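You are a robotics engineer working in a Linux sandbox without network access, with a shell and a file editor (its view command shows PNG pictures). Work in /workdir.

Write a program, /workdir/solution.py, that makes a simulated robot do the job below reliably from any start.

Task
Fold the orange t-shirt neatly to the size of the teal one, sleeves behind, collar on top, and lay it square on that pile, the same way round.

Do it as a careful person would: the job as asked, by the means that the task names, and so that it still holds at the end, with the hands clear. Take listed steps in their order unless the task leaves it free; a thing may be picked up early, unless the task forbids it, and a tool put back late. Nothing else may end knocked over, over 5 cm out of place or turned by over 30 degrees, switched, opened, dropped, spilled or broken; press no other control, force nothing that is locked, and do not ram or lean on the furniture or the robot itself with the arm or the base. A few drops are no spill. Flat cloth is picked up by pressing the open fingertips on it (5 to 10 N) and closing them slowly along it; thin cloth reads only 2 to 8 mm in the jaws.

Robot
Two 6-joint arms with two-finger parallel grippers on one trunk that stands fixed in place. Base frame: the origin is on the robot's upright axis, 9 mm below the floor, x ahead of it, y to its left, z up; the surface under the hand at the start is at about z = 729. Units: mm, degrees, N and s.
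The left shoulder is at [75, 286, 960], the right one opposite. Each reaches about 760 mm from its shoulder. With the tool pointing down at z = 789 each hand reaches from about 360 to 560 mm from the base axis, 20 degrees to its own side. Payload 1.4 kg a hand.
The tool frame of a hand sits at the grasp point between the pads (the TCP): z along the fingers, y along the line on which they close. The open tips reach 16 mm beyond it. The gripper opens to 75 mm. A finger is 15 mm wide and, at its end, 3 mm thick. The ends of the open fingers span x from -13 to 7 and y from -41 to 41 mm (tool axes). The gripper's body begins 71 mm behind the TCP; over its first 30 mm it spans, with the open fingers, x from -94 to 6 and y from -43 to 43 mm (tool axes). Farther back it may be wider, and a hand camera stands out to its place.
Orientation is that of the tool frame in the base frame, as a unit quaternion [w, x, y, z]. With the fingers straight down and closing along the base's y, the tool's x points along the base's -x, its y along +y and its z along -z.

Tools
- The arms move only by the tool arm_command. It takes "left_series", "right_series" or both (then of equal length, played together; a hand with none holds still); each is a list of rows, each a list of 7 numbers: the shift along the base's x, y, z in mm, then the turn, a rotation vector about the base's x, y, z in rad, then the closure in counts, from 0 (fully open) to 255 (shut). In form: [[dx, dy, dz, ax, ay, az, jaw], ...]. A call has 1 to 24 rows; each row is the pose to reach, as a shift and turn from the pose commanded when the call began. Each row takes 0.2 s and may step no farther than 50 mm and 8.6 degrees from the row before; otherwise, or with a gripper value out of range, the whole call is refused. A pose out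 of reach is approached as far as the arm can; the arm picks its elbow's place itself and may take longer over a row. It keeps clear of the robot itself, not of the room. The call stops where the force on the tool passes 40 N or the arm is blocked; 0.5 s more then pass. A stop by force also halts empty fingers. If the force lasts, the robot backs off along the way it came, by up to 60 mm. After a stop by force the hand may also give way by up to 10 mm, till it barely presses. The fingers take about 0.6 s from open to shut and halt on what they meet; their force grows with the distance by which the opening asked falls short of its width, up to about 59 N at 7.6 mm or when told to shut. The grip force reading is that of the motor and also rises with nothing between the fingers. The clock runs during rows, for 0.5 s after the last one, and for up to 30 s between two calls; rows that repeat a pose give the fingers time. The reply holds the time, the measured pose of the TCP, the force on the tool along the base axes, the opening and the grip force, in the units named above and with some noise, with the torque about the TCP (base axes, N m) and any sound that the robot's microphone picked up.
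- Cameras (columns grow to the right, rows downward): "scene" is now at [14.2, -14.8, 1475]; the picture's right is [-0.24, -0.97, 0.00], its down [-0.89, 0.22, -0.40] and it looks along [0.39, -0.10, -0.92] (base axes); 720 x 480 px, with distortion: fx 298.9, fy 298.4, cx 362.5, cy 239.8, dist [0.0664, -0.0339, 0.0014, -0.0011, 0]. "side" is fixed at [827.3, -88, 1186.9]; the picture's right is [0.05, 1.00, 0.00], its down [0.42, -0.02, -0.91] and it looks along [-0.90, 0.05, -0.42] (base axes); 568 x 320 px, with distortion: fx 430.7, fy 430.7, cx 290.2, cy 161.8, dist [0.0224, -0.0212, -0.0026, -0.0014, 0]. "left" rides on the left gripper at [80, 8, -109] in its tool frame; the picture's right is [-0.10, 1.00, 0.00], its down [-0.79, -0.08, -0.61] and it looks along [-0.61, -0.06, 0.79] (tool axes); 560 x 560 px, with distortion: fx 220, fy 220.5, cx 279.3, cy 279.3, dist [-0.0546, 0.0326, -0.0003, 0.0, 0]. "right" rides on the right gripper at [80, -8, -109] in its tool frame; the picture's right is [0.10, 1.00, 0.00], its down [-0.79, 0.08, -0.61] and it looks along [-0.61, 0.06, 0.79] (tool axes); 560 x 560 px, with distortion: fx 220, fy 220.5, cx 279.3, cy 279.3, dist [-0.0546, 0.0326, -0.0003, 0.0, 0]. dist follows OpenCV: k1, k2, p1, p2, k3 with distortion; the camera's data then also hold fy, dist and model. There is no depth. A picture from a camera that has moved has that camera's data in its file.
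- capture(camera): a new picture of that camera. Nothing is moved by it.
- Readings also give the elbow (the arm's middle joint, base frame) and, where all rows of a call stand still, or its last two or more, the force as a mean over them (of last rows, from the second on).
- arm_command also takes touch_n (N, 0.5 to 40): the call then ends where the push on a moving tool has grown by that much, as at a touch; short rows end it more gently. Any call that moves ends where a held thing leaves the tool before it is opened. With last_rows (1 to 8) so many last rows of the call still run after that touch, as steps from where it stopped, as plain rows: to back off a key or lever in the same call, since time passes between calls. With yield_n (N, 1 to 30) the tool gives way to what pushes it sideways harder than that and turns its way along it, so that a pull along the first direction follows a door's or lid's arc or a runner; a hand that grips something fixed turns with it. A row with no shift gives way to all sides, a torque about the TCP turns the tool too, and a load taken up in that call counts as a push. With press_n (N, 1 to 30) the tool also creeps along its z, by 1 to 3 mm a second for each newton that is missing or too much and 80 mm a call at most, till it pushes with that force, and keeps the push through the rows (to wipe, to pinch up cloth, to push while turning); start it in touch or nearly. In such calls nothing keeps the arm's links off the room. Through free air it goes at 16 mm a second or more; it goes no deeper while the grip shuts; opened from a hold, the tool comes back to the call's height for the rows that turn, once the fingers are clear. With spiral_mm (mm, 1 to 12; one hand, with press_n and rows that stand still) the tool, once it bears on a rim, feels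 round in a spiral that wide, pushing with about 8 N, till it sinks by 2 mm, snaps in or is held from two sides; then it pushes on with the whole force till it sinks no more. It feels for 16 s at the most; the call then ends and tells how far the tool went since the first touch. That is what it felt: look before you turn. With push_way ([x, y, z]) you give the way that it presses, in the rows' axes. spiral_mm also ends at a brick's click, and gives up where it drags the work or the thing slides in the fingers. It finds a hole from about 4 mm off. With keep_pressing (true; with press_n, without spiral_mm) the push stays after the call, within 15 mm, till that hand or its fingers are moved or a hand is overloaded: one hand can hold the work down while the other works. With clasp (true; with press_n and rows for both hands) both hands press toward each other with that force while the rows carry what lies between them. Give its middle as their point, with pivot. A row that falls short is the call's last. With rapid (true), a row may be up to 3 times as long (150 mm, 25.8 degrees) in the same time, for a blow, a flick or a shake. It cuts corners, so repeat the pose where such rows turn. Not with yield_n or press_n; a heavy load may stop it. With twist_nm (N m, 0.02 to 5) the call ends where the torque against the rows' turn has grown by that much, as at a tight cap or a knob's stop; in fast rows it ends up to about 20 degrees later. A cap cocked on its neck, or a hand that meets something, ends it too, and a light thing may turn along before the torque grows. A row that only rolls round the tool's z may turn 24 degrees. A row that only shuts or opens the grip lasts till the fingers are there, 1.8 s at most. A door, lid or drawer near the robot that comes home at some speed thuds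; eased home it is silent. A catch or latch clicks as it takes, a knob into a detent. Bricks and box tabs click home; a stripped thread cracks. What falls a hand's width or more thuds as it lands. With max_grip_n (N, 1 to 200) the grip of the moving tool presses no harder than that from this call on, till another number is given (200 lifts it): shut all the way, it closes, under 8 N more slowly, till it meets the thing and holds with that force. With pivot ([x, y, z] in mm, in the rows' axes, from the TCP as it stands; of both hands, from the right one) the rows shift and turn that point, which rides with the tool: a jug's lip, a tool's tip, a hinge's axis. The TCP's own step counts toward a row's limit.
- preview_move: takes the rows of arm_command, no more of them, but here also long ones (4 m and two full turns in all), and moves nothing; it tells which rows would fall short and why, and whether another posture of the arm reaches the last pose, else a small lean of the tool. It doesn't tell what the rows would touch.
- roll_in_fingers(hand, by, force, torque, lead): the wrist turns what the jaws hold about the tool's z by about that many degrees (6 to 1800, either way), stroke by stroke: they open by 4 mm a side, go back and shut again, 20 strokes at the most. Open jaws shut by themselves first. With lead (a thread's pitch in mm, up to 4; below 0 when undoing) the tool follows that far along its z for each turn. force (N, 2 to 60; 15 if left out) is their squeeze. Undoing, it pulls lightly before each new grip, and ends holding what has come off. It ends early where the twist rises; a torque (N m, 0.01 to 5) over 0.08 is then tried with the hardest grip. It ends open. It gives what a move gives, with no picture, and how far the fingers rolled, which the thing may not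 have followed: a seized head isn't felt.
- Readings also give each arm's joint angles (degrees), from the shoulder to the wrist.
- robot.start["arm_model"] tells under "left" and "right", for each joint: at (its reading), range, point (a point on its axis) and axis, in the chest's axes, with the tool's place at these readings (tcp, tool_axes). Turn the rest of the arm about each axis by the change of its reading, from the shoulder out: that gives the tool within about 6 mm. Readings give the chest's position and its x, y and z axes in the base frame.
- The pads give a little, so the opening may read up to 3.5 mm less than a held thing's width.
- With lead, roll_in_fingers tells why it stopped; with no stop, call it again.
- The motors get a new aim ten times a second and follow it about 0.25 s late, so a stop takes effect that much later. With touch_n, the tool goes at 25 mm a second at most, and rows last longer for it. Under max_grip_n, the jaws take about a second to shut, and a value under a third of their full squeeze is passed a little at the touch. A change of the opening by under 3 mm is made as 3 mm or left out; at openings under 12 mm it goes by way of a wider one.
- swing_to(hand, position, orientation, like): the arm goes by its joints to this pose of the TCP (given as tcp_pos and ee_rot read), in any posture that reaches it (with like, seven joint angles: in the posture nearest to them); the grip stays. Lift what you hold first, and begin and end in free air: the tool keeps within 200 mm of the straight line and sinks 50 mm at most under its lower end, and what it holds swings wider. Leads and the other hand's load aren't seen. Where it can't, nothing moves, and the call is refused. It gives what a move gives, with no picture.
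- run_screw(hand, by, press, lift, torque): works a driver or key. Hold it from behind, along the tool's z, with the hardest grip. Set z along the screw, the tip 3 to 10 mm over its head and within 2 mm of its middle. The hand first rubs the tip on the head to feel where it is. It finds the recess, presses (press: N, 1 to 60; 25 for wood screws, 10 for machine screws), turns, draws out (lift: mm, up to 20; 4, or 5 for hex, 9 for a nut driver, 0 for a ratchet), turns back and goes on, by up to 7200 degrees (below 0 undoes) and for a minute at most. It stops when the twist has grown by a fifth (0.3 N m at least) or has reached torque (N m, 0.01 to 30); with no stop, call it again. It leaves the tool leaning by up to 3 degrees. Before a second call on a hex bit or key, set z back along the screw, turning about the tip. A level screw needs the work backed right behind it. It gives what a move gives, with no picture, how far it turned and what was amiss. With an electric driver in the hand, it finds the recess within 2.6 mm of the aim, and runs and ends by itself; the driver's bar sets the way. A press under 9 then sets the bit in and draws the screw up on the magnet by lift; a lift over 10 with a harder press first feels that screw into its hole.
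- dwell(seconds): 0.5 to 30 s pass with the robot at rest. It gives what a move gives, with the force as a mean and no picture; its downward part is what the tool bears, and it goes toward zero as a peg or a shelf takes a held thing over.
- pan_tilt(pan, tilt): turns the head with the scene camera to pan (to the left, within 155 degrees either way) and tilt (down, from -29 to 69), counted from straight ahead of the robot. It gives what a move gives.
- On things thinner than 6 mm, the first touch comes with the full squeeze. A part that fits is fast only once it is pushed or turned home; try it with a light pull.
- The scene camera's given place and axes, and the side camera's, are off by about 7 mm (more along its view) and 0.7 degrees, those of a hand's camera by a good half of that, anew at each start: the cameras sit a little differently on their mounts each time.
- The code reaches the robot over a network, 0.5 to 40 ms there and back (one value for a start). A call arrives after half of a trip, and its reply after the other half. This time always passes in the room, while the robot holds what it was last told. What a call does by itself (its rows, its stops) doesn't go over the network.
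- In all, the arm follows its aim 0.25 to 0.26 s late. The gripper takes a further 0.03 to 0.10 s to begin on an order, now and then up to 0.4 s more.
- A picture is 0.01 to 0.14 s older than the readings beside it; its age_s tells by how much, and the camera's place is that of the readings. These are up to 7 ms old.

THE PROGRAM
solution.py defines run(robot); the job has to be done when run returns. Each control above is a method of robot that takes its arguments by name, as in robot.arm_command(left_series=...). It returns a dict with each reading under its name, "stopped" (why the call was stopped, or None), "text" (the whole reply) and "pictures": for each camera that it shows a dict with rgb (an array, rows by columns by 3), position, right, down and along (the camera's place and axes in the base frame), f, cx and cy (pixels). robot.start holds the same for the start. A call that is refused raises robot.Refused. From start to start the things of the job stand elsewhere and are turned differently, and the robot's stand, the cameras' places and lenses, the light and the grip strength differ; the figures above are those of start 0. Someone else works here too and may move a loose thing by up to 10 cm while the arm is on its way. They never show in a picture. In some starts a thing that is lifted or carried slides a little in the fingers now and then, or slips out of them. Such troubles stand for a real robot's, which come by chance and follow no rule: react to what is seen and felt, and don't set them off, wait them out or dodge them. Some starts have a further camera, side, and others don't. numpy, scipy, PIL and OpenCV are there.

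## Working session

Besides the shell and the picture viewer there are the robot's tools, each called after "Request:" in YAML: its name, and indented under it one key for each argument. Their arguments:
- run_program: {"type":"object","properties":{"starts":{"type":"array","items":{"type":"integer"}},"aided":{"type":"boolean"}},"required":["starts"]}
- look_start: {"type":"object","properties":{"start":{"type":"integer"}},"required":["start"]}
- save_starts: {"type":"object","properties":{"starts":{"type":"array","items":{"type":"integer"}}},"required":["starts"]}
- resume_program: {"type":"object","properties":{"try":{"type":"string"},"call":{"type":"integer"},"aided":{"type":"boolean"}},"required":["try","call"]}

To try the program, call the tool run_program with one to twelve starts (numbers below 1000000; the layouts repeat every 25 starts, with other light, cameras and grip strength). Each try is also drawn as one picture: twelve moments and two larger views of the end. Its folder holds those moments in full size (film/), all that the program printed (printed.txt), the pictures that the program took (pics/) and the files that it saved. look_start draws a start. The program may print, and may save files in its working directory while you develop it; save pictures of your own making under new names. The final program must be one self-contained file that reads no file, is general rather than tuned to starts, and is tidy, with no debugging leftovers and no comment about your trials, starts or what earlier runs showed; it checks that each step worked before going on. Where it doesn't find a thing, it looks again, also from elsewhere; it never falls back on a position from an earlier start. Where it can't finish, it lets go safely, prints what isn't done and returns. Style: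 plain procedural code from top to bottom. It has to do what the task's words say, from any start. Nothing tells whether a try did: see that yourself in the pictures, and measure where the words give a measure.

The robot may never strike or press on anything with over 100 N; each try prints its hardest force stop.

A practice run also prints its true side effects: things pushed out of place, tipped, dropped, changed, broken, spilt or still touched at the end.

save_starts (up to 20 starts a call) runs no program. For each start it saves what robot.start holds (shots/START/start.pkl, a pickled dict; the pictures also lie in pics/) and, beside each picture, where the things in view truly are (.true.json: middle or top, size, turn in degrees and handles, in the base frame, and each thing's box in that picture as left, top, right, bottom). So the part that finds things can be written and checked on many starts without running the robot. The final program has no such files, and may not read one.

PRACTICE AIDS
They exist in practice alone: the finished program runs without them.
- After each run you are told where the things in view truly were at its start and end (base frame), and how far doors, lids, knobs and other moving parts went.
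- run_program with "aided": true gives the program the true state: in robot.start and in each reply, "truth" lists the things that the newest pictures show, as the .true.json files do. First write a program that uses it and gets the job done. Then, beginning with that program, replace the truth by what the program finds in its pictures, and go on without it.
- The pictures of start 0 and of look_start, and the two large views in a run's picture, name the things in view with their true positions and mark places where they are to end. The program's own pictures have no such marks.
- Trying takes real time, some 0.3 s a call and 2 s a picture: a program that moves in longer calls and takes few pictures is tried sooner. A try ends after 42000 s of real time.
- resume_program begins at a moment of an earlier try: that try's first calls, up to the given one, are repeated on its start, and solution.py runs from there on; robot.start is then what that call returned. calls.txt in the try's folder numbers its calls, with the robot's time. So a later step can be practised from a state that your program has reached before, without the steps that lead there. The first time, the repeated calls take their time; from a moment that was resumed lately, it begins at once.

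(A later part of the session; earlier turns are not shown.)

```bash
cd /workdir/dev && cat build.sh dbg.py x_res.py edit.py f2.sh
```

```text
#!/bin/bash
cd /workdir/dev; cat [a-f]_*.py "$@" dbg.py > ../solution.py; python3 -c "import sys; sys.path.insert(0,'/workdir'); sys.dont_write_bytecode=True; import solution"

import time as _time
class _Spy:
    def __init__(s,r): s.r=r; s.start=r.start; s.Refused=r.Refused; s.truth={t['name']:t for t in r.start.get('truth') or []}; s.n=0
    def __getattr__(s,name):
        def call(**k):
            t=_time.time(); s.n+=1; r=getattr(s.r,name)(**k)
            for x in r.get('truth') or []:
                o=s.truth.get(x['name']); s.truth[x['name']]=x
                if o and 'folded' in x['name'] and np.linalg.norm(np.subtract(o['centre'],x['centre']))>3: print('PILE MOVED',x['name'],o['centre'],x['centre'],o['yaw'],x['yaw'])
            if name=='capture':
                o=s.truth.get('orange t-shirt'); print('#%d capture'%s.n,k['camera'],(o['own_corners'],o['neck'],o['lies_open'],o['top_z']) if o else '')
            elif 'left_tcp_pos' in r:
                hs=[h for h in HANDS if h+'_series' in k or k.get('hand')==h]
                extra=[l[:230] for l in r['text'].split('\n') if not l.startswith(('left_','right_','chest','head','clock','left joints','right joints','stops so far'))]
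                print('#%d t%.1f %s n%d'%(s.n,r['clock'],name[:5],len(k.get(hs[0]+'_series',[])) if hs else 0),*['| %s %s F%s w%.1f'%(h[0],np.round(r[h+'_tcp_pos']).astype(int),np.round(r[h+'_wrist_force']).astype(int),r[h+'_grip_width']) for h in hs],*(['!!']+extra if extra else []))
            return r
        return call
def _wrap(name,show):
    f=globals()[name]
    def g(*a,**k):
        if show is None: print('>>',name)
        r=f(*a,**k)
        if show: print('<<',name,show(a,r))
        return r
    globals()[name]=g
for _n in ['take_off_pile','draw_nearer','set_down','lay_open','lay_side','fold_first_side','fold_second_side','fold_in_half','slide','draw_onto_pile','pat_down','push_home','make_room']:
    if _n in globals(): _wrap(_n,None)
_wrap('pinch',lambda a,r:' '.join(['%s %s yaw%.0f lean%.0f'%(h[0],p.round(),heading(R[:,1])-90,np.degrees(np.arcsin(-R[2,0]))) for h,(p,R) in a[1].items()]+[str(r)]))
_wrap('lift_taut',lambda a,r:r and round(r))
_wrap('lower_grips',lambda a,r:'HEM' if r[1] else 'low%d'%len(r[0]) if r[0] else 'None'); _wrap('corner_grips',lambda a,r:bool(r)); _wrap('fold_and_stack',lambda a,r:r)
_wrap('survey',lambda a,r:'\nSURVEY %s %s %s %s'%tuple(a[0][k] for k in('table_z','pile','table','camera_fix')))
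_wrap('lay_collar',lambda a,r:r)
_wrap('lies_neatly',lambda a,r:(a[0].get('_cu')!=a[0]['_att'] and closeup(a[0],a[0]['pile'],'T','left' if a[0]['pile'][1]>0 else 'right'),a[0].update(_cu=a[0]['_att']),r)[2])
_wrap('square_up',lambda a,r:a[0].update(_att=a[0]['reply']['clock']))
_run=run
def run(robot):
    import sys, traceback
    np.set_printoptions(precision=2,suppress=True,linewidth=200)
    out=sys.stdout; sys.stdout=open('log.txt','w',buffering=1)
    try: _run(_Spy(robot))
    except Exception:
        traceback.print_exc(file=sys.stdout); print(traceback.format_exc()[-200:],file=out)
    finally: sys.stdout.close(); sys.stdout=out

def resume(robot):
    job = {"robot": robot, "reply": robot.start, "adrift": set(HANDS), "head": (0,60), "keepers": [], "misses": 0, "plans": None, "down": None}
    job.update({k:np.array(v) if isinstance(v,list) else v for k,v in SAVED.items()})
    job["aim"] = {hand: (*measured(job, hand), 0 if robot.start[hand+'_grip_width']<15 else 32) for hand in HANDS}
    print('None', job["table_z"], job["pile"], job["table"], job["camera_fix"])
    return job

def snap(job,*cams):
    for c in cams:
        try: job['robot'].capture(camera=c)
        except job['robot'].Refused: pass

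def closeup(job,pose,name,hand='right',height=PILE_HEIGHT+15):
    target=above(job,pose[:2],height); best=[]
    for up,off in itertools.product((290,250,220),(0,40,80)):
        eye=target+up*UP+at(off*unit(np.array([430,BASE[hand][1]])-pose[:2]),0)
        pos=eye-GRIP_ROTS@np.array([80,SIDE[hand]*8,-109.])
        c=strain(job,hand,pos+GRIP_ROTS@TIP,GRIP_ROTS)+abs(GRIP_LEANS+25)+abs(250-up)/6+off/3+.1*abs(wrap(GRIP_YAWS-heading(pose[:2]-BASE[hand][:2])))+5*over(GRIP_LEANS,-5)
        best.append((c.min(),pos[c.argmin()],GRIP_ROTS[c.argmin()]))
    best=cheapest(best)
    travel(job,{hand:(best[1],best[2],75)}); snap(job,hand); print('CLOSE',name,pose,height); park(job)
    print('TRUTH',{k:{a:b for a,b in t.items() if a not in('name','box')} for k,t in job['robot'].truth.items() if 'shirt' in k})

def seq(job,*n,cams=('scene',)):
    for c in cams: snap(job,c); print('SEQ',*n)

import re,glob
def replace_def(name,new):
    """replace a top-level function in whichever part holds it"""
    for f in sorted(glob.glob('/workdir/dev/[a-f]_*.py')):
        s=open(f).read(); m=re.search(r'^def %s\(.*?(?=^\S|\Z)'%name,s,re.S|re.M)
        if m:
            new=new.strip('\n'); tail='\n\n\n' if m.end()<len(s) else '\n'
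            open(f,'w').write(s[:m.start()]+(new+tail if new else '')+s[m.end():]); return
    raise KeyError(name)
def sub(old,new):
    hits=[f for f in sorted(glob.glob('/workdir/dev/[a-f]_*.py')) for _ in range(open(f).read().count(old))]
    assert len(hits)==1,(len(hits),old)
    s=open(hits[0]).read(); open(hits[0],'w').write(s.replace(old,new))
#!/bin/bash
cd /workdir/dev; export OMP_NUM_THREADS=1; python3 fake2.py "$1[::2]" > /tmp/fa.txt 2>&1 & python3 fake2.py "$1[1::2]" > /tmp/fb.txt 2>&1; wait; if grep -q Traceback /tmp/fa.txt; then tail -8 /tmp/fa.txt; else cat /tmp/fa.txt /tmp/fb.txt | sed 's/, /,/g' | sort -n; fi
```

```bash
cd /workdir/dev && cat t26.py t15.py t32.py t33.py; python3 t15.py 078; python3 t32.py
```

```text
exec(open('S.py').read())
ST={'070':(9,6),'075':(8,11),'076':(13,13)}
rows=[]
for r in sys.argv[1].split(','):
  for j in runs(r):
    L=open(j['dir']+'/log.txt').read().split('\n'); pk=None; cur=None
    for k,l in enumerate(L):
        if l.startswith('PLAN packet'): pk=l; bow=0; st=np.array(ST.get(r,(0,0)))
        if l.startswith('<< pinch'): pin=l; cur=None; w=float(L[k-1].split()[-1][1:]) if L[k-1].split()[-1][0]=='w' else 0
        if l.startswith('PLAN bow'): bow=np.clip(float(l.split()[2]),-6,10); st=st if r in ST else nums(l)[2:4]
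        if l.startswith('PLAN top') and cur is not None:
            t=nums(l); cur[-3:]=[*(t[3:5]-st),t[5]]; cur=None
        if l.startswith('PLAN top') and pk:
            t=nums(l); v=nums(pk); p=nums(pin); hand=pk.split()[-2]; side=int(pk.split()[-1]); size=[float(x) for x in pk.split()[2:4]]; s2=[float(x) for x in l.split()[2:4]]; pk=None
            if side<0 or s2[0]-size[0]>30: continue
            rot=tool_rot(p[2],p[3]); out=unit(t[:2]-BASE[hand][:2])
            g=local(p[:2],v[:3]); d=local(p[:2],t[:3])-g-st
            cur=[int(r),j['n'],wrap(2*(p[2]-v[2]))/2,p[3],100*rot[:2,2]@way(t[2]+90),100*rot[:2,2]@way(t[2]),reach_of(hand,p[:2]),reach_of(hand,t[:2]),w,*size,bow,heading(-g),heading(d),v[5],heading(-g)-heading(d),*(t[3:5]-st-[0,6]),t[5]]; rows.append(cur)
R=np.array(rows); names='run n yaw lean lu lv r0 r1 w W L bow hg hd a0 pred u v ang'.split()
if len(sys.argv)>2:
    print(names)
    for r in R: print(*r.round().astype(int))
for y in (-3,-2,-1):
  res=[]
  for n in (2,3,4):
    for c in itertools.combinations(range(2,16),n):
      A=np.c_[R[:,c],np.ones(len(R))]; H=A@np.linalg.pinv(A); e=(R[:,y]-H@R[:,y])/(1-np.diag(H)); res.append((e.std(),[names[k] for k in c],np.linalg.pinv(A)@R[:,y]))
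  print(names[y],'sd %.1f mean %.1f'%(R[:,y].std(),R[:,y].mean()),len(R))
  for n in (2,3,4):
    for e,c,x in sorted([t for t in res if len(t[1])==n],key=lambda t:t[0])[:2]: print('  %.2f'%e,c,['%.3f'%v for v in x])

for c in (['yaw','lv','bow'],['yaw','lv','bow','pred'],['yaw','lv','bow','hg','hd'],['yaw','lv','bow','a0']):
    A=np.c_[R[:,[names.index(k) for k in c]],np.ones(len(R))]; H=A@np.linalg.pinv(A); e=(R[:,-1]-H@R[:,-1])/(1-np.diag(H)); print('%.2f'%e.std(),c,['%.3f'%v for v in np.linalg.pinv(A)@R[:,-1]])
exec(open('S.py').read())
for r in sys.argv[1].split(','):
  for j in runs(r):
    L=open(j['dir']+'/log.txt').read().split('\n'); pk=None; w=None; out=[]
    for k,l in enumerate(L):
        if l.startswith('PLAN packet'): pk=l; sh=None
        if l.startswith('<< pinch'): pin=l; w=L[k-1].split()[-1]
        if l.startswith('PLAN short') : sh=nums(l)
        if l.startswith('PLAN top'):
            t=nums(l); s='%sx%s j%s %d,%d,%.0f'%(*l.split()[2:5],*t[3:6].round())
            if pk:
                v=nums(pk); out.append('\n%s %d %sx%s miss %d,%d,%.0f %s %s %s short %s -> '%(r,j['n'],*pk.split()[2:4],*v[3:6].round(),pk.split()[-2][0],w,pin.split(']')[1].split()[1],sh is not None and sh.round().astype(int))+s); pk=None
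            else: out.append('| '+s)
    print(*out,end='')
exec(open('S.py').read())
for r in sys.argv[1].split(','):
  for j in runs(r):
    L=open(j['dir']+'/log.txt').read().split('\n'); first=None; out=[]; pushed=0
    for k,l in enumerate(L):
        if l.startswith('PILE MOVED folded teal'):
            v=nums(l); first=np.r_[v[:2],v[6]+90] if first is None else first; cur=np.r_[v[3:5],v[7]+90]
        if l.startswith('PLAN push'): pushed+=1
        if pushed and l.startswith('PLAN top'): est=nums(l)[:3]; out=['est-true',pose_miss(est,cur).round()]
    if pushed:
        j['home']=j['pile']; g=resting_pose(j); print(j['n'],j['n']%25,'n',pushed,'rest',(g-j['home'])[0].round(),'home err',pose_miss(j['pile'],first).round(),'true-goal',pose_miss(cur,first+g-j['home']).round(),'disp',np.linalg.norm((cur-first)[:2]).round(),*out)
exec(open('S.py').read())
import inspect
src=open('b_vision.py').read(); src=src[src.index('def find_covered_pile'):src.index('def find_table')]
exec(src.replace('find_covered_pile','v1').replace('values_at(bare, placed(rim, pose)) / 2, ',''))
M=[]
E=[]
for r in sys.argv[1].split(','):
  for j in runs(r):
    L=open(j['dir']+'/log.txt').read(); T=[eval(t) for t in re.findall(r'^TRUTH (.*)',L,re.M)]
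    tops=[c for c in j['caps'] if tag(c,'PLAN top')]
    if not T or 'folded teal t-shirt' not in T[0]: continue
    t=T[0]['folded teal t-shirt']; true=np.r_[t['centre'][:2],t['yaw']+90]
    pk=[c for c in j['caps'] if tag(c,'PLAN packet') and c['call']<tops[0]['call']][-1]; l=tag(pk,'PLAN packet'); v=nums(l); a=v[2]-v[5]
    prior=np.r_[placed(-v[3:5]-(BESIDE_PILE if r>'075' else np.array([228,150]))*[v[6],1],np.r_[v[:2],a]),wrap(a)]
    close=[c['call'] for c in j['caps'] if tag(c,'CLOSE')][0]; cs=[c for c in tops if c['call']<close]
    row=[pose_miss(prior,true)]
    for f in (find_covered_pile,v1):
        p=prior
        for c in cs: p=f(dict(j,pile=p),pic(j,c))
        row.append(pose_miss(p,true))
    E.append(row)
    if abs(row[2]-row[0]).max()>3: print(j['n'],*[x.round().astype(int) for x in row])
    P=pic(j,cs[-1]); see_shirt=lambda job,h:(find_shirt(job,P,h),P); f,size,_=measure_folded(j,prior[2],ON_PILE)
    C=local(np.array(T[0]['orange t-shirt']['corners'])[:,:2],true); ob=local(true[:2]*2-P['position'][:2],true)/(P['position'][2]-j['table_z']-50)
    o=np.argsort(C[:,0]); Wd=C[o[2:],0].mean()-C[o[:2],0].mean(); e1=C[o[2:]].mean(0)-C[o[:2]].mean(0); o=np.argsort(C[:,1]); Ld=C[o[2:],1].mean()-C[o[:2],1].mean(); e2=C[o[2:]].mean(0)-C[o[:2]].mean(0)
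    M.append([j['n'],*pose_miss(f,prior),*size,*C.mean(0),-(heading(e1)+heading(e2)-90)/2,Wd,Ld,*ob,*local(np.array(T[0]['orange t-shirt']['centre'][:2]),true)])
E=np.array(E); print(len(E),'mean',*E.mean(0),'sd',*E.std(0))

M=np.array(M); np.save('/tmp/M.npy',M)
for nm,y,x in (('u',M[:,1]-M[:,6],M[:,11]),('uc',M[:,1]-M[:,13],M[:,11]),('v',M[:,2]-M[:,7],M[:,12]),('vc',M[:,2]-M[:,14],M[:,12]),('a',M[:,3]-M[:,8],M[:,11]),('W',M[:,4]-M[:,9],abs(M[:,11])),('L',M[:,5]-M[:,10],abs(M[:,12]))):
    p=np.polyfit(x,y,1); print(nm,'slope %.1f const %.1f sd %.1f'%(*p,(y-np.polyval(p,x)).std()))
print('true mean',M[-21:,6:11].mean(0),M[-21:,13:].mean(0),'sd',M[-21:,6:11].std(0))

078 500 180x220 miss 3,-5,-2 r w5.8 lean0 short False -> 186x215 j3 -6,11,-0 | 183x223 j4 -4,4,-3 | 183x223 j4 -4,4,-3
078 503 185x224 miss -5,-1,-3 r w6.2 lean0 short False -> 194x217 j8 -1,18,-2 | 190x224 j11 1,13,-4 | 190x224 j11 1,14,-5
078 510 184x227 miss 12,3,-1 r w7.6 lean0 short False -> 180x220 j6 2,10,1 | 182x232 j6 3,-10,2 | 182x231 j5 2,-10,2
078 511 191x231 miss -2,-2,-6 r w6.1 lean-1 short False -> 186x219 j7 5,14,-3 | 185x227 j6 9,9,-2 | 185x227 j6 10,9,-2
078 513 177x225 miss -5,-3,-2 r w6.8 lean-10 short False -> 176x221 j6 3,16,5 | 177x223 j9 4,12,7 | 179x216 j2 10,39,11
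078 521 177x225 miss -7,2,2 r w7.2 lean26 short False -> 175x218 j9 3,-15,0 | 177x226 j9 4,-17,-0 | 177x226 j9 3,-17,1
078 524 180x226 miss 2,3,-1 r w6.7 lean0 short False -> 181x219 j8 4,7,0 | 180x225 j7 6,-2,5 | 182x225 j8 4,-6,3
078 569 185x222 miss 3,6,0 l w7.0 lean26 short False -> 195x216 j7 10,11,15 | 187x220 j9 12,6,9 | 190x226 j7 12,1,9
078 594 194x229 miss 1,5,-1 l w5.6 lean29 short False -> 209x220 j6 5,10,13 | 208x227 j4 3,7,14
078 619 189x231 miss 13,2,-1 r w7.0 lean0 short False -> 183x228 j9 7,10,0 | 184x235 j7 4,-3,1 | 184x235 j7 4,-3,1Traceback (most recent call last):
  File "/workdir/dev/t32.py", line 2, in <module>
    for r in sys.argv[1].split(','):
             ~~~~~~~~^^^
IndexError: list index out of range
```

```bash
cd /workdir/dev && cat t34.py t35.py t36.py t37.py S.py; ls ../runs | sed 's/_.*//' | uniq -c | tail -20
```

```text
exec(open('S.py').read())
ims=[]
for r in sys.argv[1].split(','):
  for j in runs(r):
    L=open(j['dir']+'/log.txt').read(); T=[eval(t) for t in re.findall(r'^TRUTH (.*)',L,re.M)]
    t=T[0]['folded teal t-shirt']; true=np.r_[t['centre'][:2],t['yaw']+90]; print(j['n'],'survey',pose_miss(j['pile'],true),j['table_z'],t['foot_top_z'])
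    for c in [j['steps'][0]]+[c for c in j['caps'] if tag(c,'PLAN packet')][:2]+[c for c in j['caps'] if tag(c,'PLAN top')][1:2]:
        p=pic(j,c); im=plan(p,true,(170,170),1.4,j['table_z']+34).copy(); est=find_pile(j,p) if not tag(c,'PLAN top') else nums(tag(c,'PLAN top'))[:3]
        for pose,col in((true,(255,0,0)),(est,(0,0,255))):
            if pose is not None: cv2.polylines(im,[np.round((170-local(placed(FOLDED_SHAPE,pose),true))/1.4).astype(np.int32)],True,col)
        ims.append(label(im,'%d %s'%(j['n'],None if est is None else pose_miss(est,true).round())))
save('m.png',montage(ims,4))
exec(open('S.py').read())
E=[]
for r in sys.argv[1].split(','):
  for j in runs(r):
    L=open(j['dir']+'/log.txt').read(); m=re.search(r'PILE MOVED folded teal.*',L); T=[eval(t) for t in re.findall(r'^TRUTH (.*)',L,re.M)]
    if 'pile' not in j: continue
    if m: v=nums(m[0]); true=np.r_[v[:2],v[6]+90]; z=v[2]-30
    elif T and 'folded teal t-shirt' in T[0]: t=T[0]['folded teal t-shirt']; true=np.r_[t['centre'][:2],t['yaw']+90]; z=t['centre'][2]-30
    else: continue
    e=j['pile'][:2]-true[:2]; E.append([*e,j['table_z']-z])
    if np.linalg.norm(e)>8: print(j['n'],j['n']%25,true,e,'dz %.1f'%(j['table_z']-z),j['camera_fix'])
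E=np.array(E); print(len(E),E.mean(0),E.std(0))
exec(open('S.py').read())
D=[]
for r in '064,070,075,076,077,078'.split(','):
  for j in runs(r):
    L=open(j['dir']+'/log.txt').read(); m=re.search(r'PILE MOVED folded teal.*',L); T=[eval(t) for t in re.findall(r'^TRUTH (.*)',L,re.M)]
    if 'pile' not in j: continue
    if m: v=nums(m[0]); true=np.r_[v[:2],v[6]+90]
    elif T and 'folded teal t-shirt' in T[0]: t=T[0]['folded teal t-shirt']; true=np.r_[t['centre'][:2],t['yaw']+90]
    else: continue
    lines={int(l.split()[0][1:]):l for l in L[:L.index('SURVEY')].split('\n') if l.startswith('#')}; S=[]
    for c in j['caps']:
        if c['call'] not in lines: continue
        for h,p in re.findall(r'\| ([lr]) (\[[^\]]*\])',lines[c['call']-1]):
            p=nums(p); s=1 if h=='l' else -1
            if p[2]>950: continue
            x,y,yaw=min([(400,580,35),(340,350,10),(570,290,0),(490,110,0),(310,130,0)],key=lambda q:np.hypot(q[0]-p[0],q[1]-abs(p[1])))
            P=balanced(loadpic(c['f'])); t,px,sc=find_fingertip(P,p,tool_rot(s*yaw,np.interp(x,[400,570],[0,15])),-s)
            e=project(P,[t])[0].round().astype(int); S.append((t,px,sc,P['rgb'][e[1]-25:e[1]+25,e[0]-25:e[0]+25].clip(0,255).astype(np.uint8),px-e+25))
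    raw=dict(P,rgb=None); z=j['table_z']+34
    D.append(dict(n=j['n'],S=S,raw=raw,fix=j['camera_fix'],true=true,z=z,pile=j['pile'],ppx=project(corrected(raw,j['camera_fix']),[at(j['pile'],z)])[0]))
pickle.dump(D,open('cal.pkl','wb'))
ims=[]
for d in D:
    if d['n'] in(465,429,500,477):
        t,px,sc=[np.array([s[k] for s in d['S']]) for k in range(3)]; print(d['n'],(px-project(d['raw'],t))[:,0].round(0).astype(int),sc[:6])
        for s in d['S'][:8]:
            im=cv2.resize(s[3],None,fx=3,fy=3,interpolation=cv2.INTER_CUBIC); cv2.circle(im,(s[4]*3+1).astype(int).tolist(),3,(255,0,0),-1); ims.append(label(im,'%d %.1f'%(d['n'],s[2])))
save('m.png',montage(ims,8))
exec(open('S.py').read())
for f in ('cal15.pkl','cal.pkl'):
  D=pickle.load(open(f,'rb'))
  for name in('soft','soft+cauchy','w1'):
    E=[]; out=[]
    for d in D:
        t,px,sc=[np.array([s[k] for s in d['S']]) for k in range(3)]; w=np.clip(sc-(0.9 if name=='w1' else 0.5),0,1)[:,None]
        m=lambda fix:np.r_[(w*(project(corrected(d['raw'],fix),t)-px)).ravel(),fix/[6,6,10,.6,.6,.6]]
        fix=least_squares(m,np.zeros(6),loss='soft_l1').x
        if name=='soft+cauchy': fix=least_squares(m,fix,loss='cauchy').x
        P=corrected(d['raw'],fix); p=least_squares(lambda p:project(P,[at(p,d['z'])])[0]-d['ppx'],d['pile'][:2]).x; E.append(p-d['true'][:2]); r=project(P,t)-px; out.append((abs(r).max(1)>4).sum())
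        if d['n']==465 and name=='soft' and f=='cal.pkl': print(r.T,fix)
    E=np.array(E); e=np.linalg.norm(E,axis=1); print(f,name,E.std(0),'outl',sum(out),[(D[k]['n'],int(e[k])) for k in np.argsort(-e)[:5]])
import glob,pickle,json,sys
from common import montage,save,loadpic
for f in sorted(glob.glob('/workdir/dev/[a-f]_*.py')): exec(compile(open(f).read(),f,'exec'))
np.set_printoptions(precision=1,suppress=True,linewidth=200)
def surveys():
    for d in sorted(glob.glob('/workdir/runs/015_*'),key=lambda d:int(d.split('start')[1])):
        s=pickle.load(open(d+'/survey.pkl','rb')); s['n']=int(d.split('start')[1]); s['T']={t['name']:t for t in s['truth']}
        s['table']=s['T']['orange t-shirt']['own_corners'][2][2]-1; s['p']=corrected(s['pic'],s['fix']); yield s
def upright(im,sc=1): return cv2.resize(np.ascontiguousarray(im.transpose(1,0,2)[::-1,::-1]).clip(0,255).astype(np.uint8),None,fx=sc,fy=sc,interpolation=cv2.INTER_AREA)
def cells(P): return np.round((np.asarray(P)-CORNER)/CELL).astype(np.int32)
def label(im,t): cv2.putText(im,str(t),(3,14),0,0.5,(255,255,0),3); cv2.putText(im,str(t),(3,14),0,0.5,(0,0,0),1); return im
import os
if os.path.exists('/workdir/tmp/m.png'): os.remove('/workdir/tmp/m.png')
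import re
def runs(prefix):
    """parse logs: job (fix, table_z, pile, table), list of captures with the log lines following"""
    for d in sorted(glob.glob(f'/workdir/runs/{prefix}*'),key=lambda d:(d.split('_start')[0],int(d.split('start')[1]))):
        if not os.path.exists(d+'/log.txt'): continue
        fs=[f for f in sorted(glob.glob(d+'/pics/*.png')) if not os.path.basename(f).startswith('000')]
        if not glob.glob(d+'/pics/000_*'): fs=fs[len(fs)-len(re.findall(r'^#\d+ capture',open(d+'/log.txt').read(),re.M)):]
        caps=[]; job={'n':int(d.split('start')[1]),'dir':d,'caps':caps,'camera_fix':np.zeros(6),'table_z':725.}
        for l in open(d+'/log.txt'):
            l=l.rstrip()
            if re.match(r'#\d+ capture',l):
                t=l.split(' ',3)[3] if len(l.split(' ',3))>3 else ''
                caps.append({'f':fs[len(caps)] if len(caps)<len(fs) else None,'truth':eval(t) if t.strip() else None,'lines':[],'call':int(l.split()[0][1:])})
            elif l.startswith(('None ','SURVEY ')):
                v=[float(x) for x in re.findall(r'-?\d+\.?\d*',l)]
                job.update(table_z=v[0],pile=np.array(v[1:4]),table=np.array(v[4:7]),camera_fix=np.array(v[7:13]))
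            elif caps: caps[-1]['lines'].append(l)
        job['steps']=[c for c in caps if any(l.startswith('STEP') for l in c['lines'])]
        yield job
def pic(job,c): return balanced(corrected(loadpic(c['f']),job['camera_fix'])) if 'scene' in c['f'] else loadpic(c['f'])
def plan(p,pose,half,res,z):
    u=np.arange(half[0],-half[0],-res); v=np.arange(half[1],-half[1],-res)
    return resample(p,placed(np.dstack(np.meshgrid(u,v)),pose),z).clip(0,255).astype(np.uint8)
def box(pose,size): return placed(np.array([[1,1],[1,-1],[-1,-1],[-1,1]])*np.array(size)/2,pose)
def draw_layout(j,n,polys=(),res=5):
    im=np.full((int(1000/res),int(1500/res),3),255,np.uint8); px=lambda P:np.round(np.stack([750-np.asarray(P)[...,1],950-np.asarray(P)[...,0]],-1)/res).astype(np.int32)
    cv2.fillPoly(im,[px(box(j['table'],TABLE_SIZE))],(215,215,215)); cv2.fillPoly(im,[px(placed(FOLDED_SHAPE,j['pile']))],(40,190,180))
    cv2.polylines(im,[px(box([-50,0,0],(840,400)))],True,(0,0,0))
    for h in HANDS: cv2.circle(im,px(BASE[h][:2]).tolist(),int(620/res),(140,140,255))
    for P,c in polys: cv2.polylines(im,[px(P)],True,c,1,cv2.LINE_AA)
    return label(im,n)
def nums(l): return np.array([float(x) for x in re.findall(r'-?\d+\.?\d*',l[l.index('['):])])
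def tag(c,t):
    for l in c['lines']:
        if l.startswith(t): return l
      1 059
      1 060
      1 061
      6 062
      1 063
     12 064
      8 065
     10 066
      9 067
      7 068
      6 069
     12 070
      8 071
      8 072
      6 073
     10 074
     12 075
     12 076
     12 077
     12 078
```

```bash
cd /workdir/dev && python3 t32.py 076,077,078; python3 t26.py 070,075,076,077,078 v
```

```text
466 16 n 1 rest 0.0 home err [ 2. -2.  1.] true-goal [ 7. -8.  7.] disp 11.0 est-true [ 1. -3. -2.]
470 20 n 1 rest 0.0 home err [ 5. -7.  0.] true-goal [-14. -11.  -6.] disp 18.0
476 1 n 1 rest 30.0 home err [ 2. -2.  1.] true-goal [1. 1. 0.] disp 31.0 est-true [2. 4. 1.]
483 8 n 1 rest 30.0 home err [1. 4. 2.] true-goal [ 6.  6. -3.] disp 38.0 est-true [-0.  6.  3.]
484 9 n 2 rest 30.0 home err [-1.  1.  1.] true-goal [-4. -4. -5.] disp 24.0 est-true [2. 5. 2.]
488 13 n 2 rest 30.0 home err [3. 8. 1.] true-goal [-7.  9.  4.] disp 38.0 est-true [4. 9. 2.]
491 16 n 1 rest 0.0 home err [ 3. -3.  1.] true-goal [-6. -3.  1.] disp 7.0 est-true [3. 0. 1.]
492 17 n 1 rest 0.0 home err [-0.  1.  0.] true-goal [4. 4. 1.] disp 5.0 est-true [ 2.  2. -1.]
495 20 n 1 rest 0.0 home err [ 3. -5.  0.] true-goal [-17. -12.  -8.] disp 21.0 est-true [ 2. -2. -1.]
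499 24 n 1 rest 30.0 home err [0. 2. 1.] true-goal [-9.  8.  6.] disp 33.0 est-true [-1.  1.  0.]
513 13 n 1 rest 30.0 home err [3. 7. 2.] true-goal [-5. 12.  9.] disp 41.0 est-true [ -4. -23.  -7.]
524 24 n 3 rest 30.0 home err [0. 1. 1.] true-goal [-1.  8.  7.] disp 36.0 est-true [-3.  4. -2.]
569 19 n 1 rest 0.0 home err [ 1. -0.  0.] true-goal [-10. -15.   4.] disp 17.0
594 19 n 1 rest 0.0 home err [-0.  2.  1.] true-goal [-6. -7.  2.] disp 9.0
['run', 'n', 'yaw', 'lean', 'lu', 'lv', 'r0', 'r1', 'w', 'W', 'L', 'bow', 'hg', 'hd', 'a0', 'pred', 'u', 'v', 'ang']
70 400 -13 0 0 0 424 380 7 175 218 0 38 30 2 8 -11 -10 4
70 401 -15 0 0 0 471 307 8 173 220 0 38 33 3 5 -15 -15 4
70 403 -14 0 0 0 378 369 7 178 223 0 37 31 1 6 2 -10 5
70 406 -15 0 0 0 484 307 9 189 215 0 35 32 4 3 -18 -9 -1
70 408 -16 0 0 0 446 325 6 174 235 0 38 32 2 6 -17 -13 -1
70 411 -14 5 -2 9 500 467 7 193 219 0 34 32 -1 3 -1 -16 5
70 412 -48 39 -41 47 660 651 8 190 229 0 35 33 7 2 -6 -17 -2
70 413 -15 0 0 0 437 308 9 177 219 0 37 32 0 5 -18 -14 3
70 421 -14 25 -12 41 564 424 6 189 206 0 36 31 -2 4 4 -21 12
70 423 -14 20 -10 33 552 442 7 178 233 0 38 36 4 2 3 -16 0
75 427 -13 0 0 0 495 310 8 194 217 0 33 31 0 2 -17 -14 1
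75 429 -13 25 -2 42 587 495 8 189 217 0 33 27 5 6 -1 -27 8
75 429 -17 24 -9 40 580 489 8 178 223 0 37 31 3 6 -4 -26 6
75 434 -17 0 0 0 454 281 8 194 229 0 35 31 1 5 -9 -20 5
75 434 -17 0 0 0 464 279 8 204 222 0 32 32 -1 0 -20 -5 -6
75 435 -13 0 0 0 485 320 6 184 229 0 37 29 2 8 -12 -20 6
75 437 -17 39 -16 61 646 566 6 186 226 0 36 36 3 0 -4 -21 1
75 438 -14 -10 3 -17 390 252 6 187 232 0 38 33 3 5 -19 -8 1
75 441 -16 39 -13 62 644 537 6 194 225 0 34 31 2 3 -2 -23 8
75 441 -6 46 -7 72 662 532 7 180 228 0 38 34 0 3 -3 -25 9
75 442 -14 0 0 0 458 274 7 190 220 0 34 30 -2 4 -11 -5 5
75 445 0 32 1 53 617 513 6 192 222 0 34 34 2 0 3 -25 13
75 445 -11 35 -16 55 620 507 6 193 222 0 34 32 -5 2 3 -15 11
75 446 -12 25 -9 41 575 424 6 181 230 0 38 34 1 4 -4 -29 4
75 449 -17 0 0 0 454 312 7 182 218 0 35 28 -2 7 -12 -20 4
76 454 -16 24 -7 40 588 490 7 196 216 0 32 31 3 1 -6 -31 8
76 455 -15 0 0 0 465 381 7 183 224 1 36 36 6 0 -17 -17 -1
76 457 -16 0 0 0 424 365 6 193 220 -2 33 34 2 0 -14 -5 5
76 464 -17 14 -9 23 423 484 6 184 221 4 35 33 -4 2 -18 -4 -4
76 465 -36 26 -26 35 476 543 7 180 227 -1 38 36 1 2 -1 -17 -2
76 466 0 42 4 67 657 527 6 181 219 10 35 33 1 2 -4 0 6
76 468 -4 26 -3 44 571 388 6 182 233 10 38 33 -1 5 -16 -3 -3
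76 470 -17 34 -13 54 627 511 7 197 220 2 33 33 2 0 1 -17 9
76 471 -11 25 -8 42 574 413 6 183 219 7 35 33 -1 2 -3 -3 3
76 472 -14 0 0 0 467 452 6 180 211 -2 34 33 6 1 -4 -4 6
77 476 -16 0 0 0 459 291 9 190 218 1 33 34 -5 0 -27 -17 -7
77 477 -14 0 0 0 502 310 6 182 221 1 36 32 1 4 -16 -19 4
77 481 -17 0 0 0 486 310 8 195 220 0 33 29 1 4 -14 -18 3
77 483 -15 -5 2 -8 422 298 7 176 232 1 39 32 -3 7 -4 -1 -2
77 484 -13 0 0 0 471 282 7 190 220 1 34 34 -2 0 -14 -16 -1
77 487 -15 39 -12 62 649 566 6 187 225 4 36 36 4 -1 -4 -14 8
77 488 -16 -5 3 -8 395 253 8 164 218 1 39 33 -1 5 -22 4 0
77 491 0 42 2 67 654 529 8 188 221 10 35 35 0 0 -15 -10 0
77 492 -17 0 0 0 481 282 8 189 219 1 34 32 3 2 -11 -10 7
77 495 -11 35 -5 57 634 515 7 198 219 7 33 34 4 -2 -10 -13 -2
77 499 -14 0 0 0 453 307 6 196 222 2 33 32 -5 1 -19 -3 -2
78 500 -14 0 0 0 425 373 6 180 220 2 36 33 -2 3 -20 -4 -3
78 503 -14 0 0 0 388 369 6 185 224 1 36 33 -3 3 -13 3 -4
78 510 -14 0 0 0 491 319 8 184 227 2 37 33 -1 4 -12 -19 2
78 511 -18 -1 1 -2 396 267 6 191 231 2 36 32 -6 5 -6 -1 -2
78 513 -15 -10 4 -17 380 245 7 177 225 -1 38 32 -2 6 -12 1 7
78 521 -8 26 -7 43 579 432 7 177 225 6 37 36 2 2 -6 -26 0
78 524 -13 0 0 0 453 309 7 180 226 1 37 34 -1 3 -8 -12 5
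78 569 -35 26 -23 37 505 557 7 185 222 -2 35 29 0 6 8 -19 15
78 594 -50 29 -35 33 520 585 6 194 229 -6 35 26 -1 10 4 -24 14
78 619 -13 0 0 0 450 262 7 189 231 2 37 34 -1 3 -12 -11 1
u sd 7.9 mean -9.0 56
  5.69 ['lv', 'bow'] ['0.227', '-1.310', '-11.956']
  5.77 ['lean', 'bow'] ['0.344', '-1.192', '-11.981']
  5.52 ['lv', 'w', 'bow'] ['0.208', '-1.710', '-1.270', '0.270']
  5.55 ['lv', 'bow', 'pred'] ['0.242', '-1.152', '0.683', '-14.639']
  5.44 ['lv', 'w', 'bow', 'pred'] ['0.224', '-1.558', '-1.129', '0.626', '-3.271']
  5.50 ['lv', 'w', 'bow', 'hd'] ['0.212', '-1.836', '-1.105', '-0.558', '18.985']
v sd 8.7 mean -13.4 56
  6.37 ['r0', 'bow'] ['-0.070', '1.643', '20.254']
  6.91 ['lv', 'bow'] ['-0.204', '1.604', '-11.292']
  6.34 ['r0', 'w', 'bow'] ['-0.072', '-1.348', '1.649', '30.733']
  6.37 ['r0', 'r1', 'bow'] ['-0.087', '0.016', '1.763', '22.420']
  6.31 ['lean', 'lv', 'r0', 'bow'] ['0.954', '-0.563', '-0.085', '1.902', '26.452']
  6.33 ['r0', 'w', 'bow', 'pred'] ['-0.077', '-1.433', '1.542', '-0.498', '35.412']
ang sd 5.0 mean 3.1 56
  4.17 ['lv', 'bow'] ['0.106', '-0.951', '2.104']
  4.17 ['lv', 'hd'] ['0.092', '-1.189', '39.780']
  3.82 ['lv', 'bow', 'hd'] ['0.114', '-0.702', '-0.861', '29.558']
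  3.93 ['lean', 'bow', 'hd'] ['0.167', '-0.637', '-0.847', '29.154']
  3.59 ['yaw', 'lean', 'bow', 'hd'] ['0.240', '0.196', '-1.071', '-0.950', '36.343']
  3.60 ['yaw', 'lv', 'bow', 'hd'] ['0.202', '0.125', '-1.060', '-0.942', '35.497']
4.16 ['yaw', 'lv', 'bow'] ['0.173', '0.115', '-1.277', '4.974']
3.81 ['yaw', 'lv', 'bow', 'pred'] ['0.200', '0.131', '-1.176', '0.660', '2.839']
3.64 ['yaw', 'lv', 'bow', 'hg', 'hd'] ['0.207', '0.129', '-1.066', '0.266', '-1.003', '27.996']
4.26 ['yaw', 'lv', 'bow', 'a0'] ['0.173', '0.114', '-1.277', '0.002', '4.974']
```

```bash
cd /workdir/runs && for d in 078_start524 078_start513 077_start484 077_start488 077_start483 077_start476 077_start499; do echo $d; grep -E "SURVEY|PLAN (push|top)|PILE MOVED" $d/log.txt | cut -c1-150 | awk '/SURVEY/{print; next} /PLAN top/{p=1} p{print}'; done
```

```text
078_start524
SURVEY 722.1162435933492 [ 262.89 -382.53  -35.35] [ 448.79 -194.91  -43.  ] [12.25  4.12 -4.36 -0.14 -0.67  0.9 ]
PLAN top 181 219 8 [ 341.69 -427.75  -30.75] [3.67 6.64 0.29]
PLAN top 180 225 7 [ 343.27 -431.71  -35.66] [ 6.22 -1.58  5.27]
PLAN push [ 343.27 -431.71  -35.66] [ 6.4  94.02 -0.31] 2 right
PILE MOVED folded teal t-shirt [343.0, -426.0, 754.0] [298.0, -388.0, 754.0] -122.0 -119.0
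PILE MOVED folded blue t-shirt [349.0, -418.0, 733.0] [307.0, -385.0, 733.0] -125.0 -123.0
PLAN push [ 300.62 -393.45  -31.74] [12.93 37.09  3.61] 10 right
PLAN push [ 299.99 -392.23  -31.2 ] [13.56 35.88  4.15] 14 right
PLAN top 182 225 8 [ 300.12 -392.23  -30.55] [ 3.78 -5.63  2.88]
078_start513
SURVEY 709.1639917444458 [ 214.87 -335.5   -12.13] [ 492.06 -126.2   -45.  ] [ 3.57 -2.08  6.67  0.46 -0.85 -0.34]
PLAN top 176 221 6 [ 299.   -352.33  -16.5 ] [ 2.97 16.33  5.3 ]
PLAN top 177 223 9 [ 297.13 -352.97  -17.36] [ 4.45 12.35  6.63]
PLAN push [ 297.13 -352.97  -17.36] [ 0.21 84.09 -5.22] 12 right
PILE MOVED folded teal t-shirt [297.0, -352.0, 744.0] [247.0, -345.0, 744.0] -105.0 -95.0
PILE MOVED folded blue t-shirt [293.0, -350.0, 723.0] [248.0, -343.0, 723.0] -107.0 -99.0
PLAN top 179 216 2 [ 223.67 -346.63  -11.66] [10.04 39.05 11.18]
077_start484
SURVEY 714.47639193654 [ 261.05 -184.83  -45.37] [574.  -82.8 -46. ] [-4.33  3.81  3.02 -0.47  1.56  0.41]
PLAN top 194 219 3 [ 333.3  -230.93  -50.05] [ 0.21 11.71 -1.39]
PLAN top 194 229 3 [ 340.57 -239.75  -49.18] [-1.29 -5.86 -0.65]
PLAN push [ 340.57 -239.75  -49.18] [18.   94.95 -3.81] 2 right
PILE MOVED folded teal t-shirt [340.0, -229.0, 745.0] [301.0, -181.0, 745.0] -140.0 -137.0
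PILE MOVED folded blue t-shirt [338.0, -228.0, 724.0] [305.0, -182.0, 724.0] -142.0 -138.0
PLAN push [ 301.39 -184.42  -48.99] [29.   28.05 -3.62] 11 right
PILE MOVED folded teal t-shirt [301.0, -181.0, 745.0] [285.0, -183.0, 745.0] -137.0 -141.0
PILE MOVED folded blue t-shirt [305.0, -182.0, 724.0] [287.0, -187.0, 724.0] -138.0 -142.0
PLAN top 191 231 6 [ 289.72 -185.44  -49.44] [-7.99 -3.78 -2.46]
077_start488
SURVEY 707.8019273232288 [ 215.86 -336.14  -12.66] [ 493.05 -126.83  -45.  ] [ 5.29 -0.98  2.48  0.28 -0.55 -0.23]
PLAN top 165 214 3 [ 308.66 -347.5   -13.02] [-6.74 18.24 -1.08]
PLAN top 165 222 5 [ 306.31 -345.75  -13.66] [-8.35 13.96 -0.44]
PLAN push [ 306.31 -345.75  -13.66] [10.44 90.35 -1.01] 14 right
PILE MOVED folded teal t-shirt [301.0, -350.0, 742.0] [249.0, -347.0, 742.0] -104.0 -100.0
PILE MOVED folded blue t-shirt [297.0, -349.0, 721.0] [250.0, -345.0, 721.0] -107.0 -103.0
PLAN push [ 257.76 -345.11   -8.43] [ 0.43 42.85  4.23] 0 right
PILE MOVED folded teal t-shirt [249.0, -347.0, 742.0] [244.0, -346.0, 742.0] -100.0 -100.0
PILE MOVED folded blue t-shirt [250.0, -345.0, 721.0] [245.0, -344.0, 721.0] -103.0 -102.0
PLAN top 167 218 3 [ 253.89 -343.95   -8.1 ] [-7.57  8.79 -1.93]
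077_start483
SURVEY 716.7888083575776 [ 153.87 -404.17  -29.36] [ 421.03 -209.73  -47.  ] [-1.91  3.17  0.21 -0.47 -0.1  -0.41]
PLAN top 192 223 5 [ 303.18 -472.77  -33.61] [ 9.6  13.95 -1.56]
PILE MOVED folded teal t-shirt [305.0, -473.0, 747.0] [307.0, -470.0, 747.0] -122.0 -126.0
PLAN top 192 223 2 [ 309.56 -470.69  -34.79] [-13.7    1.27  -4.7 ]
PLAN top 191 230 2 [ 312.43 -472.24  -34.95] [-13.28  -5.03  -4.14]
PLAN push [ 312.43 -472.24  -34.95] [ 18.41 171.57  -5.59] 3 right
PILE MOVED folded teal t-shirt [307.0, -470.0, 747.0] [188.0, -401.0, 747.0] -126.0 -124.0
PILE MOVED folded blue t-shirt [312.0, -464.0, 726.0] [198.0, -398.0, 726.0] -129.0 -128.0
PLAN top 195 218 2 [ 192.88 -404.43  -30.81] [-14.26   0.39  -4.28]
077_start476
SURVEY 713.5762683568094 [ 265.16 -280.71  -29.75] [492.2  -84.82 -40.  ] [ 8.17  1.37 -3.98 -0.42 -0.25 -0.14]
PLAN top 189 213 5 [ 350.33 -310.63  -29.72] [-15.2    5.42  -4.72]
PLAN top 192 225 4 [ 354.19 -314.09  -28.39] [-14.62  -6.71  -6.6 ]
PLAN push [ 354.19 -314.09  -28.39] [15.2  93.85  1.35] 1 right
PILE MOVED folded teal t-shirt [353.0, -316.0, 744.0] [297.0, -283.0, 744.0] -120.0 -121.0
PILE MOVED folded blue t-shirt [358.0, -309.0, 723.0] [302.0, -278.0, 723.0] -123.0 -124.0
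PLAN top 189 224 5 [ 301.05 -283.21  -30.12] [-13.56  -9.34  -6.5 ]
077_start499
SURVEY 718.9759149235507 [ 263.92 -383.21  -35.31] [ 449.82 -195.59  -43.  ] [ 2.67  1.4  -2.96 -0.64 -1.18  0.19]
PLAN top 192 220 6 [ 340.48 -425.85  -33.21] [-4.72 13.7  -1.74]
PLAN top 192 228 4 [ 342.32 -425.87  -31.49] [-5.87  6.32 -2.27]
PLAN push [ 342.32 -425.87  -31.49] [10.5  88.63  3.82] 1 right
PILE MOVED folded teal t-shirt [342.0, -425.0, 751.0] [293.0, -394.0, 751.0] -122.0 -120.0
PILE MOVED folded blue t-shirt [348.0, -418.0, 730.0] [303.0, -389.0, 730.0] -125.0 -125.0
PLAN top 191 226 6 [ 293.02 -395.45  -29.84] [-5.25  7.2  -2.98]
```

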